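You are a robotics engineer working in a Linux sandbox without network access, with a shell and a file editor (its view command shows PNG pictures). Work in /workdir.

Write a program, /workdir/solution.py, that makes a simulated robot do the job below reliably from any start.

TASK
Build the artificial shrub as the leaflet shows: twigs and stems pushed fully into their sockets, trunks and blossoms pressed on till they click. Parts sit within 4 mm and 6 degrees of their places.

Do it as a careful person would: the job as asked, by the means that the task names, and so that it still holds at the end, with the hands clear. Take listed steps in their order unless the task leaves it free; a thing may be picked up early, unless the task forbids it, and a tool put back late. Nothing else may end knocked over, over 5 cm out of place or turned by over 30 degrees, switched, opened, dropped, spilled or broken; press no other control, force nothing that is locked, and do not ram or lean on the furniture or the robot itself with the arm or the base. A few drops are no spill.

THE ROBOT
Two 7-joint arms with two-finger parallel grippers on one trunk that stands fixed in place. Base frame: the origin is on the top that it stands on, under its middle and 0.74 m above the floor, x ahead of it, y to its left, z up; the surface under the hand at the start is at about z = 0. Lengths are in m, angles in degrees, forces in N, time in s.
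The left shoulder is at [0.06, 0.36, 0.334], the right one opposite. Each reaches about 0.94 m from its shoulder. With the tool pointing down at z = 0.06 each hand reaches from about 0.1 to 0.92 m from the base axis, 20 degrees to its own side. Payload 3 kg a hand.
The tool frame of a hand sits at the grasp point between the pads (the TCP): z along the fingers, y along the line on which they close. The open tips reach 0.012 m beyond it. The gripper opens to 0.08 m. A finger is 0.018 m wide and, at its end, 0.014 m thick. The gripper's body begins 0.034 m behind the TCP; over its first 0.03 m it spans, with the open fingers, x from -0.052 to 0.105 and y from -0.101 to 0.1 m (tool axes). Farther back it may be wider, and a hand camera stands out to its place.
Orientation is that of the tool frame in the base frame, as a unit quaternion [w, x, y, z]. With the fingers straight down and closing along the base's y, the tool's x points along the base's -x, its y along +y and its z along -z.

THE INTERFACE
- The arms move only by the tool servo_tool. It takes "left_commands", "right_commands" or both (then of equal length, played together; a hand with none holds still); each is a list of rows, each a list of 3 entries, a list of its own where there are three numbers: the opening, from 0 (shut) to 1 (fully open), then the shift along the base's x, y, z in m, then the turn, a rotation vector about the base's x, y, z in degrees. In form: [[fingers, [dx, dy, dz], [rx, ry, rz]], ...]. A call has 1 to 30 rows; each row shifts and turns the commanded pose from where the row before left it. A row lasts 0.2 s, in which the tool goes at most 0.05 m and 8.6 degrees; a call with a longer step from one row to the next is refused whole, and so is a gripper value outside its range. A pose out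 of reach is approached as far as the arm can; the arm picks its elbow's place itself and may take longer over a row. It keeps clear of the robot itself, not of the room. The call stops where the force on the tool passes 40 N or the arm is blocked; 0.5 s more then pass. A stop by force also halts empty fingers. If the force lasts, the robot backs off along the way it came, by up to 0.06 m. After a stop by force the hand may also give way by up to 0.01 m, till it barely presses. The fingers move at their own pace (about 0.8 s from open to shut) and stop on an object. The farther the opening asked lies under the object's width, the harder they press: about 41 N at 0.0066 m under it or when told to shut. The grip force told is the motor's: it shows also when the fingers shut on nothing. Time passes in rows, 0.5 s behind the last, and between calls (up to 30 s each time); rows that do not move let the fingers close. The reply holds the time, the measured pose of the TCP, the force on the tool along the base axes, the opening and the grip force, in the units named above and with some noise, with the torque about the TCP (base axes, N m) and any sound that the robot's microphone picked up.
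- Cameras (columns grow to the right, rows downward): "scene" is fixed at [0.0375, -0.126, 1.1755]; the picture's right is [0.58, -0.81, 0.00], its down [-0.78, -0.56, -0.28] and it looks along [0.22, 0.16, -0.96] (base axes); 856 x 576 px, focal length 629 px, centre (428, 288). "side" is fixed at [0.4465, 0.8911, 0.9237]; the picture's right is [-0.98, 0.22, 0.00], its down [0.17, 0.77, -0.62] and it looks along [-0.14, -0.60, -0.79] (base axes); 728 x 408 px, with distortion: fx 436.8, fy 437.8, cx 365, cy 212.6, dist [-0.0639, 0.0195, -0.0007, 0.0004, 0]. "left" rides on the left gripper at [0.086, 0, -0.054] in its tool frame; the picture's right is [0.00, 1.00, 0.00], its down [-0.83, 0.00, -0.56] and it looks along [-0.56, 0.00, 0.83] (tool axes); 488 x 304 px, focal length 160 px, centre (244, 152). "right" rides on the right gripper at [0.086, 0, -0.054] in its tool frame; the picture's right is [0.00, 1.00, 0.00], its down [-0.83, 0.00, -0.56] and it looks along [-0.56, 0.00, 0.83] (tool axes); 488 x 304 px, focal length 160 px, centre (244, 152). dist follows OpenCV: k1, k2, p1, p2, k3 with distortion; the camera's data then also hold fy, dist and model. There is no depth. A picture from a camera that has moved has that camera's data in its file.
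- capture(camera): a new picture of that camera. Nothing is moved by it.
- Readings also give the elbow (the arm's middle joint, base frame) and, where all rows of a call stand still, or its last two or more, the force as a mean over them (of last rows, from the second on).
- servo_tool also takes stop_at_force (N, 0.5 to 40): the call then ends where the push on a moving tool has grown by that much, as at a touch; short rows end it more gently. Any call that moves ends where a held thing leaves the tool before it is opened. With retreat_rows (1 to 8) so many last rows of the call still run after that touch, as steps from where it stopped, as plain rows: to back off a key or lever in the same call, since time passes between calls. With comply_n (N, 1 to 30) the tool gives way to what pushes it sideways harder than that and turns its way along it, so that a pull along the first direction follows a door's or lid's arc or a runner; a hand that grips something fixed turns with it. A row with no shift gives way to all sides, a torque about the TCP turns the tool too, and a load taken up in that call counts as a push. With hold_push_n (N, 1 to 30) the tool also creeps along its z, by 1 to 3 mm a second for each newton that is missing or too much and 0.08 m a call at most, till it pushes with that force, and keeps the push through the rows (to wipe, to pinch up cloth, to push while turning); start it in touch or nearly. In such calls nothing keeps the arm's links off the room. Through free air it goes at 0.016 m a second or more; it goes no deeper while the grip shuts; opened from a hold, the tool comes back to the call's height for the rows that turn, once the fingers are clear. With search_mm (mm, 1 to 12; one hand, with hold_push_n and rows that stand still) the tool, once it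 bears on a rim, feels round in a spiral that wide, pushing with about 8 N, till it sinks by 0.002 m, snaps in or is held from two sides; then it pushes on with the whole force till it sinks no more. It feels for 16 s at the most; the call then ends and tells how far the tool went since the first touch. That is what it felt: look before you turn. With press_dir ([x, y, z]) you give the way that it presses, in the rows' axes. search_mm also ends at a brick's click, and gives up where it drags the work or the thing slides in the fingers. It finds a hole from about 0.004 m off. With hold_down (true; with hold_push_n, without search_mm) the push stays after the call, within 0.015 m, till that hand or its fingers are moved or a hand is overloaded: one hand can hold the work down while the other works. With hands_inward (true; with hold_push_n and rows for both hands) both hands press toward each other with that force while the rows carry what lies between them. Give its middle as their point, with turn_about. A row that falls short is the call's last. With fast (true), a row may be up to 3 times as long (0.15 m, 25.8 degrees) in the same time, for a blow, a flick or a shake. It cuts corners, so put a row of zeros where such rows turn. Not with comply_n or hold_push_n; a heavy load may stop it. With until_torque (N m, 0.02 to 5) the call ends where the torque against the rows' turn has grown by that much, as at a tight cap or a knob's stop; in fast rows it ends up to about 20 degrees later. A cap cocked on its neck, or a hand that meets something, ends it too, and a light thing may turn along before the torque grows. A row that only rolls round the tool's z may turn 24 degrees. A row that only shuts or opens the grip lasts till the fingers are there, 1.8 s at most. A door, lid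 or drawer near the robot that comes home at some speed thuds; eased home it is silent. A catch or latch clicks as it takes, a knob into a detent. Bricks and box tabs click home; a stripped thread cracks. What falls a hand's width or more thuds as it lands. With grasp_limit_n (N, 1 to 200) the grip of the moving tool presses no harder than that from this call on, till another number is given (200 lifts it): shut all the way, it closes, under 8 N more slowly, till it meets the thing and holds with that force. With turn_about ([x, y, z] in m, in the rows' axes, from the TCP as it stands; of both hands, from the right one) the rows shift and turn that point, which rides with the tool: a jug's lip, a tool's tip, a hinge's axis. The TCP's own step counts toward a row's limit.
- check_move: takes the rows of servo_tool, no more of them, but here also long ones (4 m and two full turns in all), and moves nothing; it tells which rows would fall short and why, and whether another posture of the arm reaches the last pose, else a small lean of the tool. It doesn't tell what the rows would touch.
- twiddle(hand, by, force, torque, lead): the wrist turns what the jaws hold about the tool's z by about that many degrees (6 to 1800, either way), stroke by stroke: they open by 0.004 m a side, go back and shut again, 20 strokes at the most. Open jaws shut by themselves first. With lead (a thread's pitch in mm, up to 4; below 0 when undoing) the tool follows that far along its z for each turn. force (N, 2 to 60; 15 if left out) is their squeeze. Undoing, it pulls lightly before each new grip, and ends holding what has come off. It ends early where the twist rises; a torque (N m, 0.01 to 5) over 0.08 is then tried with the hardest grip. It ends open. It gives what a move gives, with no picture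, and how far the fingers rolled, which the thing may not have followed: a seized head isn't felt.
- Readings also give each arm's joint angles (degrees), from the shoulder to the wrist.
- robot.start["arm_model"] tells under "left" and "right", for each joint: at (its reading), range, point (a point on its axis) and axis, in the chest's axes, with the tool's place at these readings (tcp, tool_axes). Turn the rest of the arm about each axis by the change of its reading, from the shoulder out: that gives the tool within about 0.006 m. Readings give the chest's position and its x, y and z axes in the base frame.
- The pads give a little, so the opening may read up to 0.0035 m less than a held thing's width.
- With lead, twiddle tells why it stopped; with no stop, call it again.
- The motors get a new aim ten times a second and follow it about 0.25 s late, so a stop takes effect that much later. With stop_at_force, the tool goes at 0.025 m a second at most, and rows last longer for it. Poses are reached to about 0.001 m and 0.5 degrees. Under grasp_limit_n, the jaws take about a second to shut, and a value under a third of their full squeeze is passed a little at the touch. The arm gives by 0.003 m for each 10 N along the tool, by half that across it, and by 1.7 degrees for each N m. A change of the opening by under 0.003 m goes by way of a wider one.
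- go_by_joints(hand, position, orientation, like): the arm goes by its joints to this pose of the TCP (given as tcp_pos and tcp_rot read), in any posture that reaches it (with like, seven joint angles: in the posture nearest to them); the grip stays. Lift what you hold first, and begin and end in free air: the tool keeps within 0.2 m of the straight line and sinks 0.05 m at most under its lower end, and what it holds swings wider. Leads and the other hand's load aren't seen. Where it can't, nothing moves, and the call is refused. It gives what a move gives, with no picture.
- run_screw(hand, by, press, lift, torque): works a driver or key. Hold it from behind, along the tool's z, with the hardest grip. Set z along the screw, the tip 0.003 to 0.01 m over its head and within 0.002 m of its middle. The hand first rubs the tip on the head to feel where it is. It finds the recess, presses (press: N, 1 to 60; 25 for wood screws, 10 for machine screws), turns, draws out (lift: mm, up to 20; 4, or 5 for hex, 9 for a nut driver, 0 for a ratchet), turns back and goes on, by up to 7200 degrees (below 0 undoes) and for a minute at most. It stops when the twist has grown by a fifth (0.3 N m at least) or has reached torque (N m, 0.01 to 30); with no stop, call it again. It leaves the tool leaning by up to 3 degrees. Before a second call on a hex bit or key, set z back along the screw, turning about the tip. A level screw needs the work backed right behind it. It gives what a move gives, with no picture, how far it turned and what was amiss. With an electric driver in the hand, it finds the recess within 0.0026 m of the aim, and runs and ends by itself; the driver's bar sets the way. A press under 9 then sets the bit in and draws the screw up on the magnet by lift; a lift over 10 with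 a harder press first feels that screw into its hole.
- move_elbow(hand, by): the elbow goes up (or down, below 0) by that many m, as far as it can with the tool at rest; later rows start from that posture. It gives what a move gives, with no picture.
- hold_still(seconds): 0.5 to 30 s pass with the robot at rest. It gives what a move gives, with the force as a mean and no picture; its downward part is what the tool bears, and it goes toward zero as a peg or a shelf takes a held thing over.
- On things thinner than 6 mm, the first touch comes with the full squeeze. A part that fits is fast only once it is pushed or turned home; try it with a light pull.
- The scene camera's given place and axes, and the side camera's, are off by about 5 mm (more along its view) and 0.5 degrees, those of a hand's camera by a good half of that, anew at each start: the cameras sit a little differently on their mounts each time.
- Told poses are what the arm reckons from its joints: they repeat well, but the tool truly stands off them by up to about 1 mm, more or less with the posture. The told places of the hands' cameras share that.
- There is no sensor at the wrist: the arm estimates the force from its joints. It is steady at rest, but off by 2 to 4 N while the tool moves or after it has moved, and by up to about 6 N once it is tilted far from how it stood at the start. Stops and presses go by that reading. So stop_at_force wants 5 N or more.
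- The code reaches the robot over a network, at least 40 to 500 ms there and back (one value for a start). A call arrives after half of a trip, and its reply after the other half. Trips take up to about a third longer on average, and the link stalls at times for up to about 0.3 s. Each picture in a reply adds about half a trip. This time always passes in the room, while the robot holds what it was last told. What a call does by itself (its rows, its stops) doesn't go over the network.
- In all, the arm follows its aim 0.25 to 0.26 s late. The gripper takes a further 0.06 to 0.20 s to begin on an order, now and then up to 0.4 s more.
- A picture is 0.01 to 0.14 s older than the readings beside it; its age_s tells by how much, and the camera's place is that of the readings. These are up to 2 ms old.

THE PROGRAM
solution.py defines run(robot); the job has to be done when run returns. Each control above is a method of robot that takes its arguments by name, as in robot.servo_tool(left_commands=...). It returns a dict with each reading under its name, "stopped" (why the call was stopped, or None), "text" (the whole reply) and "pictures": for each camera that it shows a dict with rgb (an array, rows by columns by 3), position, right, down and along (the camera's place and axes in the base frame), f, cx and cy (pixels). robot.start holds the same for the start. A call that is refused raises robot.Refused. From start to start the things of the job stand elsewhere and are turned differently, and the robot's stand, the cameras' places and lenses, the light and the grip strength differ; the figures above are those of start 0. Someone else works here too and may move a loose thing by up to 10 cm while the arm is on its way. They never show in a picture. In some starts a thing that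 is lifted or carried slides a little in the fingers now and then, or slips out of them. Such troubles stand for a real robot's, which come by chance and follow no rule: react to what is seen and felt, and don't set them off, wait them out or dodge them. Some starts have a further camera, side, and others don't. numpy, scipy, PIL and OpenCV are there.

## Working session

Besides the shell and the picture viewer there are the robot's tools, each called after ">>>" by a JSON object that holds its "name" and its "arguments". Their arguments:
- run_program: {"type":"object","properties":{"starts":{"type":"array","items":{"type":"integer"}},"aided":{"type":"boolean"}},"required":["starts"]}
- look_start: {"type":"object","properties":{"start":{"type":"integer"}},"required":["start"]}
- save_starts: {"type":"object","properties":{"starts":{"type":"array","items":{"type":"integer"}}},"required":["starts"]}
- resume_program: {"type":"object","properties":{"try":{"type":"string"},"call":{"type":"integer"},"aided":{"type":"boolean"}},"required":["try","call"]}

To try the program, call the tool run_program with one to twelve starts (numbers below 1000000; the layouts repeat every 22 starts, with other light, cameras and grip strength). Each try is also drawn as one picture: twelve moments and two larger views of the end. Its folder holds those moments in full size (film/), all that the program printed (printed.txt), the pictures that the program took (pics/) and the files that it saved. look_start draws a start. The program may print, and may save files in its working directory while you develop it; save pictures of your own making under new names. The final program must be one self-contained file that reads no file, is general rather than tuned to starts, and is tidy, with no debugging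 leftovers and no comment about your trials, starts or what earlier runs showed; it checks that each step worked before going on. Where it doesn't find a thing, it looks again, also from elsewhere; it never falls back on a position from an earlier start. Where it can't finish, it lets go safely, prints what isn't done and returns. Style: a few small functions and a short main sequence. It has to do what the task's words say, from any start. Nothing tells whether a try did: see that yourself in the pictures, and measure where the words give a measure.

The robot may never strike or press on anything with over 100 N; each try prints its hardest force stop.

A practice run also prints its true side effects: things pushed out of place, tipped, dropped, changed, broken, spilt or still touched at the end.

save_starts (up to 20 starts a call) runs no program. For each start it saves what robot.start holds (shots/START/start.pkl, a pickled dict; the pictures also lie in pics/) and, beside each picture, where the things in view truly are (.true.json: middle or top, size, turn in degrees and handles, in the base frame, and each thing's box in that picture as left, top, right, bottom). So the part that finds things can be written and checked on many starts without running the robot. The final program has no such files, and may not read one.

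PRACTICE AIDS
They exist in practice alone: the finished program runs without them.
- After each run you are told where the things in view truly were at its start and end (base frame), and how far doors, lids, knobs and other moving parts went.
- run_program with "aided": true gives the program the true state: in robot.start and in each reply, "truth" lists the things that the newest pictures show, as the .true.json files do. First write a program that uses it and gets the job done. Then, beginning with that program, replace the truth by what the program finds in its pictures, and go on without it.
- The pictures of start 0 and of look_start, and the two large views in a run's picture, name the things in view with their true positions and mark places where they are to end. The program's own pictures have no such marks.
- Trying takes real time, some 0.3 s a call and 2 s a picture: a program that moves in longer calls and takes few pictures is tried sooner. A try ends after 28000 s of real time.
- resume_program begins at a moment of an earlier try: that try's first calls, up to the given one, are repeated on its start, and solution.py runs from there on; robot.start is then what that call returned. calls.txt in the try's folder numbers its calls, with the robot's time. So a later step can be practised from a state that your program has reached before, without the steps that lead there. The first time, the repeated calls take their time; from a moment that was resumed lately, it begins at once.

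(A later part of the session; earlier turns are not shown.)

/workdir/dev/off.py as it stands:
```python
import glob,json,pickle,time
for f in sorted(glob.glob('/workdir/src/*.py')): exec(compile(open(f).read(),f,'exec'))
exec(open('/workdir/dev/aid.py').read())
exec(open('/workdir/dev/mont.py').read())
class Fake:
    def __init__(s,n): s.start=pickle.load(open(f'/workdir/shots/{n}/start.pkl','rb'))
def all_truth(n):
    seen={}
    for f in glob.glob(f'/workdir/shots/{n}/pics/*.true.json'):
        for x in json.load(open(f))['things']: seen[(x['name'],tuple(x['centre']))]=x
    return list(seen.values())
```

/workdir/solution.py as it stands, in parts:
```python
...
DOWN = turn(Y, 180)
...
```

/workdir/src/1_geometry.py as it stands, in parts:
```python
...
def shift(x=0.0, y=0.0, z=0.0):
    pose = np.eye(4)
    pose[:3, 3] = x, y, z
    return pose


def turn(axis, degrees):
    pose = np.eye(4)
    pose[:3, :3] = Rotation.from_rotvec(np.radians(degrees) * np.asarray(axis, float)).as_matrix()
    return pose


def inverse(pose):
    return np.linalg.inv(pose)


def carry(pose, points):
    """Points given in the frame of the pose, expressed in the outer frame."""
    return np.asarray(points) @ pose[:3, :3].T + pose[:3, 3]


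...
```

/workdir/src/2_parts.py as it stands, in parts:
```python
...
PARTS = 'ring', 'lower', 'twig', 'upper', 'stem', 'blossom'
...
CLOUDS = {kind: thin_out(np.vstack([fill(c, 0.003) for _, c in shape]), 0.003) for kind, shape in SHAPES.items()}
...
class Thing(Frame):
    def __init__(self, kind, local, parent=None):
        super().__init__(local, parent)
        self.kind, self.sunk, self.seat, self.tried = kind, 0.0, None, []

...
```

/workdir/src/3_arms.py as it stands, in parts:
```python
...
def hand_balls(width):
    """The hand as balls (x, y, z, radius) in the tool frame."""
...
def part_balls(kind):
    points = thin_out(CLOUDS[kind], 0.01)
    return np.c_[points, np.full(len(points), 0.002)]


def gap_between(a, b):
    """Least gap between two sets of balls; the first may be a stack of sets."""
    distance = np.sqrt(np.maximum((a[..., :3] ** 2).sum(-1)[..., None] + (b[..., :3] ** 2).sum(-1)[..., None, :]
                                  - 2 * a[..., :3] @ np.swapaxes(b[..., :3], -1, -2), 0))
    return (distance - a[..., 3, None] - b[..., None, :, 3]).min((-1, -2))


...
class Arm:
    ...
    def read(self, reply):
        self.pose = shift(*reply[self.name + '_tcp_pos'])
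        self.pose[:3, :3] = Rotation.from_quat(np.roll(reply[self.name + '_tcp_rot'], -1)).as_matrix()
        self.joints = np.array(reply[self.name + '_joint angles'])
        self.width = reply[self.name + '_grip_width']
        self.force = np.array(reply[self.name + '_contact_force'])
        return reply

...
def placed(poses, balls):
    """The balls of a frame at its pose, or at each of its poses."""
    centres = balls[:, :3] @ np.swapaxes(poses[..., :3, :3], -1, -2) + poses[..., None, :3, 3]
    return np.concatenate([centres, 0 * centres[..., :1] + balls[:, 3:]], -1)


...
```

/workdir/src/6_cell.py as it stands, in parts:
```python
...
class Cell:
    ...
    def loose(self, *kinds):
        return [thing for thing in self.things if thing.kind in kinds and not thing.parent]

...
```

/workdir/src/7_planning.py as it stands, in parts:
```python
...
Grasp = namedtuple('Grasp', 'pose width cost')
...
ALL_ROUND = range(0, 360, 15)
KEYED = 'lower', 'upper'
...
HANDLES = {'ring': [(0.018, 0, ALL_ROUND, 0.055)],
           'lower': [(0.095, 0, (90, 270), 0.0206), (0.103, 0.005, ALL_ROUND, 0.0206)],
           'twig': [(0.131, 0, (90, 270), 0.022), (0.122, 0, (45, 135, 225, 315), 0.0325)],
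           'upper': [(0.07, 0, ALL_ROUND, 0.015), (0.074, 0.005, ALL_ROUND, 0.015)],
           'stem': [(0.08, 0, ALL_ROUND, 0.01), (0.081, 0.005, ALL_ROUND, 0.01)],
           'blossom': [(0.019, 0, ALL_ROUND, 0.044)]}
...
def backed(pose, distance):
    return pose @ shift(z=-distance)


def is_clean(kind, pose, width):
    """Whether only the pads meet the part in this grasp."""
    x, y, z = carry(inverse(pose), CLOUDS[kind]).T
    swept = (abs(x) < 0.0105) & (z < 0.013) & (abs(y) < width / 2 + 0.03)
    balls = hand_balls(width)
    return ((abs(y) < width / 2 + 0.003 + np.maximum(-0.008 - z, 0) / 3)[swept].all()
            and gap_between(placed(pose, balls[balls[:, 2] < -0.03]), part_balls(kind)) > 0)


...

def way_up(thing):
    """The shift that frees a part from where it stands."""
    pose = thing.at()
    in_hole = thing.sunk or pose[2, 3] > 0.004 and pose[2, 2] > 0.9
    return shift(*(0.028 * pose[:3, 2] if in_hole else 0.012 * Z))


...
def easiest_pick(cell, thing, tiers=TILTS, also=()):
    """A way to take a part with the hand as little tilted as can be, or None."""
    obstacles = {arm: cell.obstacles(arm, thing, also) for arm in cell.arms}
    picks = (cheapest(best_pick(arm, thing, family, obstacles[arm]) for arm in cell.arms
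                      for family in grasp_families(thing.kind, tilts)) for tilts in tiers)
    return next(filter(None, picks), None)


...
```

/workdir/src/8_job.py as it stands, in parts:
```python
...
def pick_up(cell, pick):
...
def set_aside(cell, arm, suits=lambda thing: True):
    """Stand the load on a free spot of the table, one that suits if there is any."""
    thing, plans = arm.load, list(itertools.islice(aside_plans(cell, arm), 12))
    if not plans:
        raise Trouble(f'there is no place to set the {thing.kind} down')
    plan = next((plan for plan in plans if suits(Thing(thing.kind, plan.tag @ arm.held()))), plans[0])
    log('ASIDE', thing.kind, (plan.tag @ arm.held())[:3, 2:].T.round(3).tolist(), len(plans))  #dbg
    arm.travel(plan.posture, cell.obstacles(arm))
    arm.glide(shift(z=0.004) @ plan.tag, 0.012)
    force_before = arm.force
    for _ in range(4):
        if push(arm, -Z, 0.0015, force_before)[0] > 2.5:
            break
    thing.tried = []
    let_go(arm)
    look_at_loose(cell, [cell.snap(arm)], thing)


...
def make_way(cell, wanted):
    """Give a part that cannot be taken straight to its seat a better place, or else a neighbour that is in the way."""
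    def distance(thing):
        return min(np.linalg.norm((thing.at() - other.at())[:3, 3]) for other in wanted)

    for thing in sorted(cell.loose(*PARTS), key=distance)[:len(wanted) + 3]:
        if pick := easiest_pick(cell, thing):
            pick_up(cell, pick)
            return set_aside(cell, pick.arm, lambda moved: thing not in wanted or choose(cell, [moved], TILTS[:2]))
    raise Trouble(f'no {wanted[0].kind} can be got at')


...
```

```bash
cd /workdir; export OMP_NUM_THREADS=1 OPENBLAS_NUM_THREADS=1; cat > tmp/g.py <<'E'
__name__='x'; exec(open('/workdir/dev/sim.py').read())
for h,hd,w in ((.131,90,.022),(.135,90,.022),(.122,45,.0325)):
  for tilt in (0,15,30,45,60,75,90):
    pose=shift(z=h)@turn(Z,hd)@DOWN@turn(Y,tilt); x,y,z=carry(inverse(pose),CLOUDS['twig']).T
    sw=(abs(x)<.0105)&(z<.013)&(abs(y)<w/2+.03); b=hand_balls(w)
    print(h,hd,tilt,[int(1000*abs(y[sw&(z>a)&(z<=a+.006)]).max(initial=0)) for a in np.arange(-.035,.012,.006)],'body %.0f'%(1000*gap_between(placed(pose,b[b[:,2]<-.03]),part_balls('twig'))))
E
python3 tmp/g.py
```

```text
0.131 90 0 [0, 0, 17, 15, 13, 10, 9, 37] body 12
0.131 90 15 [0, 0, 17, 15, 13, 10, 9, 37] body 12
0.131 90 30 [0, 0, 16, 15, 14, 11, 9, 37] body 14
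0.131 90 45 [0, 0, 0, 13, 14, 11, 9, 37] body 8
0.131 90 60 [0, 0, 0, 11, 13, 13, 37, 6] body 1
0.131 90 75 [1, 4, 10, 10, 12, 13, 10, 7] body -1
0.131 90 90 [2, 7, 11, 11, 8, 13, 10, 8] body -2
0.135 90 0 [0, 0, 17, 16, 14, 12, 10, 8] body 16
0.135 90 15 [0, 0, 17, 16, 14, 12, 10, 8] body 16
0.135 90 30 [0, 0, 0, 17, 15, 12, 10, 8] body 17
0.135 90 45 [0, 0, 0, 16, 15, 13, 10, 7] body 12
0.135 90 60 [0, 0, 0, 8, 15, 14, 11, 7] body 5
0.135 90 75 [0, 4, 0, 0, 13, 14, 12, 8] body -0
0.135 90 90 [2, 7, 10, 4, 11, 14, 13, 10] body -2
0.122 45 0 [0, 12, 12, 12, 21, 21, 18, 24] body 3
0.122 45 15 [12, 12, 12, 12, 21, 21, 18, 24] body 5
0.122 45 30 [12, 12, 12, 21, 21, 21, 19, 15] body 5
0.122 45 45 [0, 22, 22, 21, 21, 20, 21, 17] body 6
0.122 45 60 [0, 22, 21, 21, 21, 19, 21, 22] body 6
0.122 45 75 [0, 26, 26, 21, 21, 19, 21, 24] body 6
0.122 45 90 [0, 26, 25, 24, 21, 20, 20, 24] body 6
```

```bash
cd /workdir; export OMP_NUM_THREADS=1 OPENBLAS_NUM_THREADS=1; python3 - <<'E'
p='src/7_planning.py'; s=open(p).read()
a=s.index("def is_clean("); b=s.index("def way_up(")
s=s[:a]+'''def bulk(kind, pose):
    """How wide the part is where the fingers pass on their way to this grasp."""
    x, y, z = carry(inverse(pose), CLOUDS[kind]).T
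    return 2 * abs(y[(abs(x) < 0.0105) & (z < 0.0125)]).max()


@functools.cache
def grasp_families(kind, tilts):
    """The grasps with the hand tilted so against the part's axis, in families that are alike at the seat."""
    families = {}
    for rank, (height, short, headings, width) in enumerate(HANDLES[kind]):
        def pose_at(heading, tilt):
            return backed(shift(z=height) @ turn(Z, heading) @ DOWN @ turn(Y, tilt), short)

        balls, handle = hand_balls(width), bulk(kind, pose_at(headings[0], 0))
        for heading, tilt in itertools.product(headings, {*tilts, *np.negative(tilts)}):
            pose = pose_at(heading, tilt)
            body = placed(pose, balls[balls[:, 2] < -0.03])
            if bulk(kind, pose) < handle + 0.004 and gap_between(body, part_balls(kind)) > -0.002:
                key = rank, tilt, heading % 180 * (kind in KEYED)
                families.setdefault(key, []).append(Grasp(pose, width, abs(tilt) / 50 + rank))
    return list(families.values())


'''+s[b:]
s=s.replace("'twig': [(0.131,","'twig': [(0.133,").replace("'stem': [(0.08, 0, ALL_ROUND, 0.01), (0.081, 0.005,","'stem': [(0.081, 0, ALL_ROUND, 0.01), (0.081, 0.005,")
open(p,'w').write(s)
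p='src/8_job.py'; s=open(p).read()
s=s.replace("""    for thing in sorted(cell.loose(*PARTS), key=distance)[:len(wanted) + 3]:
        if pick""","""    for thing in sorted(cell.loose(*PARTS), key=lambda thing: distance(thing) + 0.1 * thing.moves):
        if distance(thing) < 0.2 and thing.moves < 4 and (pick""").replace("(pick := easiest_pick(cell, thing):\n            pick_up(cell, pick)\n            return","(pick := easiest_pick(cell, thing)):\n            pick_up(cell, pick)\n            return")
s=s.replace("    thing.tried = []\n","    thing.tried, thing.moves = [], thing.moves + 1\n")
open(p,'w').write(s)
p='src/2_parts.py'; s=open(p).read()
s=s.replace("self.kind, self.sunk, self.seat, self.tried = kind, 0.0, None, []","self.kind, self.sunk, self.seat, self.tried, self.moves = kind, 0.0, None, [], 0")
open(p,'w').write(s)
E
sed -i 's|round((g.cost-abs(t)/50)\*2)|round(g.cost-abs(t)/50)|' tmp/g.py; (timeout 570 python3 dev/sim.py 0 1 2 3 4 5 6 7 8 9 10 > tmp/a.txt 2>&1 &  timeout 570 python3 dev/sim.py 11 12 13 14 15 16 17 18 19 20 21 > tmp/b.txt 2>&1; wait); cat tmp/a.txt tmp/b.txt | cut -c1-250 | head -60
```

```text
0 ok 100s hops 97 path 47 riR0 loL-45 twL-45 twR15 twL0 twL-15 upR0 stL-15 stL0 stL30 blL15 blL30 blR-45
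1 ok 97s hops 109 path 45 riR-15 loR15 twL-15 twR15 (r88) twL-15 (r146) twL-30 upR-15 (r130) stR-15 stL0 stL-30 blL-15 blL15 blR15 (r117)
2 ok 125s hops 115 path 55 riR-15 (r76) loR15 stL15 >aside (r97) twR-15 twL-15 twR0 twR15 upL-15 (r109) (r327) stR-15 stR0 stR-45 blR-15 blL0 (r333) blR-15
3 ok 108s hops 106 path 45 riR-15 loR15 twR15 twR15 twL-15 twR0 upL30 stR15 stL0 stL15 blL-15 (r77) blR15 blR-15
4 ok 113s hops 104 path 45 riR-15 loR15 twR-15 twR15 twL-15 twR15 upR15 stL0 stR-15 stL15 (r66) blL0 (r195) blR0 blR-30
Setback: no blossom can be got at.
Setback: no blossom can be got at.
Setback: no blossom can be got at.
11 FAIL 139s hops 107 path 53 riL30 loL-30 stR0 >aside twL-30 twR15 twL0 twL0 upL-15 stL-15 stR0 stL0 blL-15 blL0
12 ok 110s hops 122 path 56 riR-15 loR15 blL0 >aside twR-15 twR15 twL-15 twL45 upR0 stL0 stL-15 (r123) stL30 (r214) (r88) blL0 (r178) blR0 blL0 (r116)
13 ok 130s hops 138 path 67 riL-30 (r106) (r66) loL-30 stL0 >aside upR0 >aside twL-15 twL15 twR15 twL-60 upR0 stR15 stL0 stL-15 blR-15 blL15 blL15
Setback: there is no free way for the left arm.
14 ok 150s hops 106 path 47 riR0 loR30 twL-15 twL-15 (r77) twR-15 twL-45 upR-15 stR-15 stL0 stL15 blL-15 (r74) blR-15 blL15 blL-30 (r404) (r106)
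```

```bash
cd /workdir; ls; wc -l src/*.py dev/*.py | tail -60
```

```text
dev
old
pics
runs
shots
solution.py
src
start0
tmp
   131 src/1_geometry.py
    96 src/2_parts.py
   346 src/3_arms.py
   202 src/4_vision.py
   130 src/5_finding.py
   162 src/6_cell.py
   136 src/7_planning.py
   235 src/8_job.py
    27 dev/aid.py
    51 dev/cell.py
    39 dev/cell2.py
    27 dev/col.py
    58 dev/data1.py
    39 dev/data2.py
    14 dev/e1.py
    20 dev/e10.py
     6 dev/e11.py
    20 dev/e12.py
    50 dev/e2.py
    22 dev/e20.py
    18 dev/e21.py
    20 dev/e22.py
    20 dev/e23.py
    21 dev/e3.py
    19 dev/e4.py
    15 dev/e5.py
    13 dev/e6.py
    61 dev/e7.py
    11 dev/e8.py
    11 dev/e9.py
    30 dev/f1.py
   114 dev/geo.py
    53 dev/hooks.py
    47 dev/kin0.py
    46 dev/lib0.py
    13 dev/mklay.py
    28 dev/mont.py
    11 dev/off.py
    45 dev/p1.py
    19 dev/p2.py
    15 dev/p3.py
    22 dev/p4.py
    25 dev/p5.py
    59 dev/sim.py
    31 dev/util.py
     9 dev/v1.py
    22 dev/vis.py
  2609 total
```

```bash
cd /workdir; cat src/1_geometry.py src/2_parts.py
```

```text
"""Builds the artificial shrub: moss ring, lower trunk, twigs, upper trunk, stems, blossoms.

Poses are 4 x 4 matrices in the base frame; lengths are in m and angles in degrees.
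"""
import functools
import itertools
from collections import namedtuple

import cv2
import numpy as np
from scipy import ndimage
from scipy.spatial import cKDTree
from scipy.spatial.transform import Rotation

X, Y, Z = np.eye(3)
CIRCLE = np.array([(np.cos(a), np.sin(a)) for a in np.radians(np.arange(0, 360, 30))])
RANDOM = np.random.default_rng(0)


class Trouble(Exception):
    """A step did not work."""


class NoWay(Trouble):
    """An arm found no way to a place."""


# ---------------------------------------------------------------- geometry

def unit(v):
    return np.asarray(v, float) / np.linalg.norm(v)


def shift(x=0.0, y=0.0, z=0.0):
    pose = np.eye(4)
    pose[:3, 3] = x, y, z
    return pose


def turn(axis, degrees):
    pose = np.eye(4)
    pose[:3, :3] = Rotation.from_rotvec(np.radians(degrees) * np.asarray(axis, float)).as_matrix()
    return pose


def inverse(pose):
    return np.linalg.inv(pose)


def carry(pose, points):
    """Points given in the frame of the pose, expressed in the outer frame."""
    return np.asarray(points) @ pose[:3, :3].T + pose[:3, 3]


def rotation_between(a, b):
    """Rotation vector, in degrees, that turns pose a into pose b."""
    return np.degrees(Rotation.from_matrix(b[:3, :3] @ a[:3, :3].T).as_rotvec())


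def twist_of(pose):
    return np.r_[pose[:3, 3], Rotation.from_matrix(pose[:3, :3]).as_rotvec()]


def angle(u, v):
    return np.degrees(np.arccos(np.clip(unit(u) @ unit(v), -1, 1)))


def thin_out(points, spacing):
    return points[np.unique(np.round(points / spacing).astype(int), axis=0, return_index=True)[1]]


class Frame:
    """A pose that rides on a parent frame. If it has a home, a fit keeps it near that."""

    def __init__(self, local, parent=None, home=None):
        self.local, self.parent, self.home = local, parent, home

    def at(self, view=None):
        """The pose in the base frame: now, or when the view was taken."""
        return self.parent.at(view) @ self.local if self.parent else self.local

    def chain(self, view=None):
        """This frame and those that it rides on, each with its pose."""
        return [(self, self.at(view))] + (self.parent.chain(view) if self.parent else [])


def play(parent=None):
    """A frame for a small unknown offset."""
    return Frame(np.eye(4), parent, np.eye(4))


def tube(z0, r0, z1, r1, pose=np.eye(4), sides=16):
    """Corners of a cone or cylinder along z, from sizes in mm."""
    a = np.linspace(0, 2 * np.pi, sides, endpoint=False)
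    rims = [np.c_[r * np.cos(a), r * np.sin(a), np.full(sides, z)] for z, r in ((z0, r0), (z1, r1))]
    return carry(pose, np.vstack(rims) / 1000)


def hoop(section, count):
    """Convex pieces of a ring with this section of (radius, height) corners in mm."""
    corners = np.insert(np.array(section) / 1000, 1, 0, axis=1)
    return [np.vstack([carry(turn(Z, 360 * k / count), corners) for k in (i, i + 1)]) for i in range(count)]


def box(xs, ys, zs):
    """Corners of a box, from sizes in mm."""
    return np.array(list(itertools.product(xs, ys, zs))) / 1000


def lathe(colour, *profile):
    """Pieces of a round body with this profile of (height, radius) corners in mm."""
    return [(colour, tube(*low, *high)) for low, high in zip(profile, profile[1:]) if high[0] > low[0]]


def leaves(heading, foot, radius, height, width, bend):
    """A pair of leaves that grow from the axis at the foot's height to a tip at the radius and height, in mm."""
    along = np.array([radius - 2, 0, height - foot])
    outline = [[2, side * w * width / 2, foot] + t * along + unit(np.cross(along, Y)) * bend * 4 * t * (1 - t)
               for t, w in ((0, 0.1), (0.2, 0.7), (0.45, 1), (0.7, 0.75), (1, 0.02)) for side in (-1, 1)]
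    return [('green', carry(turn(Z, heading + half), np.array(outline) / 1000)) for half in (0, 180)]


def fill(corners, spacing):
    """Points throughout a convex piece."""
    for _ in range(2 if len(corners) <= 8 else 1):
        steps = np.linspace(0, 1, int(np.linalg.norm(np.ptp(corners, axis=0)) / spacing) + 2)[:, None, None, None]
        seeds = corners[::len(corners) // 64 + 1]
        corners = thin_out((seeds[:, None] * steps + seeds[None] * (1 - steps)).reshape(-1, 3), spacing)
    return corners


# ---------------------------------------------------------------- the parts
# Each part's frame has its origin at the lower end and z along its axis.

def branch(heading, lean, radius, height):
    """Frame at the mouth of a socket, with z pointing out of it."""
    return turn(Z, heading) @ shift(radius, 0, height) @ turn(Y, lean)


def sockets(mouths):
    return [piece for mouth in mouths for piece in
            (('brown', tube(-35, 6.7, 0, 7.85, mouth)), ('black', tube(0, 4.3, 0.05, 4.3, mouth)))]


TWIG_MOUTHS = [branch(h, 62, 0.0349, 0.0546) for h in (0, 180)] + [branch(h, 52, 0.0309, 0.088) for h in (90, 270)]
STEM_MOUTHS = [branch(h, 48, 0.0294, 0.0504) for h in (0, 180)] + [shift(z=0.0797)]
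PAGE = shift(y=-0.0965) @ turn(X, -29.5)
FIGURES = [(x, 9, (102, 152)) for x in (-152, -50, 51)] + [(-100, 12, (18, 80)), (102, 5, (20, 80)),
                                                          (102, 32, (44, 54)), (43, 38, (90, 96))]
SLOT = box((-6.7, 6.7), (-4.3, 4.3), (80,))
SHAFT = (0, 3.8), (21.6, 3.8), (21.6, 5.9), (45.4, 5.8), (52, 2.7)

PARTS = 'ring', 'lower', 'twig', 'upper', 'stem', 'blossom'
SHAPES = {
    'planter': [('grey', tube(0, 55, 66, 67, sides=32)), ('brown', tube(68.5, 61, 68.6, 61, sides=32)),
                ('yellow', tube(68.6, 11.9, 80, 11.9)), ('black', SLOT)]
    + [('grey', piece) for piece in hoop([(61, 68.6), (61, 70), (66.8, 70), (66.8, 66)], 32)],
    'ring': [('green', piece) for piece in hoop([(15.5, 0), (15.5, 13.6), (26.9, 13.6), (29, 8.5), (28, 0)], 16)],
    'lower': [('grey', box((-6.5, 6.5), (-4, 4), (0, 22))), ('black', box((-6.9, 6.9), (-4.4, 4.4), (106,)))]
    + lathe('brown', (22, 11.9), (31, 10.4), (81, 9.6), (86, 11.4), (106, 11.3)) + sockets(TWIG_MOUTHS),
    'upper': [('grey', box((-6.6, 6.6), (-4.1, 4.1), (0, 16))), ('black', tube(0, 4.3, 0.05, 4.3, STEM_MOUTHS[2]))]
    + lathe('brown', (16, 10.3), (22, 9.1), (55, 7.8), (79.7, 7.6)) + sockets(STEM_MOUTHS[:2]),
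    'twig': lathe('brown', *SHAFT, (112, 2.7)) + leaves(0, 54, 38.7, 77.2, 24.3, 4.9)
    + leaves(90, 65.8, 39.5, 98, 27.6, 5.5) + leaves(0, 81.4, 37.6, 119.3, 28.7, 5.9)
    + leaves(90, 95.2, 32.2, 135.4, 27.6, 5.7) + leaves(0, 107.6, 17.5, 153.3, 25.4, 5.4),
    'stem': lathe('green', *SHAFT, (73.8, 2.7), (77.4, 5.5), (79.3, 5.5)) + lathe('grey', (79.3, 3), (88.5, 3))
    + leaves(0, 52.9, 36, 62.5, 20.1, 3.7) + leaves(90, 59.6, 34.8, 65.7, 19.1, 3.5),
    'blossom': lathe('green', (0, 11.5), (14.6, 11)) + lathe('pink', (14, 18), (17.2, 22.7), (24.1, 16.2))
    + lathe('yellow', (26.2, 4.2), (28, 2.7)),
    'twig block': [('wood', box((x, x + 40), (-25, 25), (0, 26))) for x in range(-160, 160, 40)],
    'stem block': [('wood', box((x, x + 46), (-25, 25), (0, 26))) for x in range(-115, 115, 46)],
    'trunk block': [('wood', box((x, x + 34), (-35, 35), (0, 30))) for x in range(-85, 85, 34)],
    'leaflet': [('grey', carry(PAGE, box((x, x + 35), (0,), (z, z + 38)))) for x in range(-210, 210, 35) for z in range(0, 304, 38)]
    + [('ink', carry(PAGE, box((x - w, x + w), (0,), zs))) for x, w, zs in FIGURES],
}
CLOUDS = {kind: thin_out(np.vstack([fill(c, 0.003) for _, c in shape]), 0.003) for kind, shape in SHAPES.items()}
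CORNERS = {kind: np.vstack([corners for _, corners in shape]) for kind, shape in SHAPES.items()}
ENDS = {kind: np.cumsum([len(corners) for _, corners in shape]) for kind, shape in SHAPES.items()}
Joint = namedtuple('Joint', 'host seats depth')
# For each part: what it goes into or onto, its seats there, and over how long a way it is engaged.
JOINTS = {'ring': Joint('planter', [shift(z=0.0668)], 0.0135),
          'lower': Joint('planter', [shift(z=0.0584)], 0.022),
          'twig': Joint('lower', [mouth @ shift(z=-0.0191) for mouth in TWIG_MOUTHS], 0.0202),
          'upper': Joint('lower', [shift(z=0.09)], 0.016),
          'stem': Joint('upper', [mouth @ shift(z=-0.0191) for mouth in STEM_MOUTHS], 0.0202),
          'blossom': Joint('stem', [shift(z=0.0803)], 0.009)}


class Thing(Frame):
    def __init__(self, kind, local, parent=None):
        super().__init__(local, parent)
        self.kind, self.sunk, self.seat, self.tried, self.moves = kind, 0.0, None, [], 0

    def cloud(self):
        return carry(self.at(), CLOUDS[self.kind])

    def mount(self, seat, spin):
        """Note that the part is in this seat."""
        self.seat, self.parent = seat, seat.parent
        self.local = self.home = seat.local @ turn(Z, spin)
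        self.sunk = 0 if self.kind in ('ring', 'blossom') else JOINTS[self.kind].depth + 0.002

    def loosen(self):
        """Note that the part is neither held nor seated."""
        self.local, self.parent, self.seat, self.home = self.at(), None, None, None

    def is_home(self):
        offset = inverse(self.home) @ self.local
        return np.linalg.norm(offset[:3, 3]) < 0.0035 and angle(offset[:3, 2], Z) < 7


def open_seats(things, kind):
    """The empty seats for a kind of part, on the planter and on what is built already."""
    hosts = [thing for thing in things if thing.kind == JOINTS[kind].host and (thing.seat or thing.kind == 'planter')]
    return [Frame(seat, host) for host in hosts for seat in JOINTS[kind].seats
            if not any(thing.seat and thing.parent is host and thing.seat.local is seat for thing in things)]


def yet_to_come(things):
    """Stand-ins for the parts that the shrub still lacks."""
    ghosts = []
    for kind in PARTS:
        for seat in open_seats(things + ghosts, kind):
            ghosts.append(Thing(kind, None))
            ghosts[-1].mount(seat, 0)
    return ghosts
```

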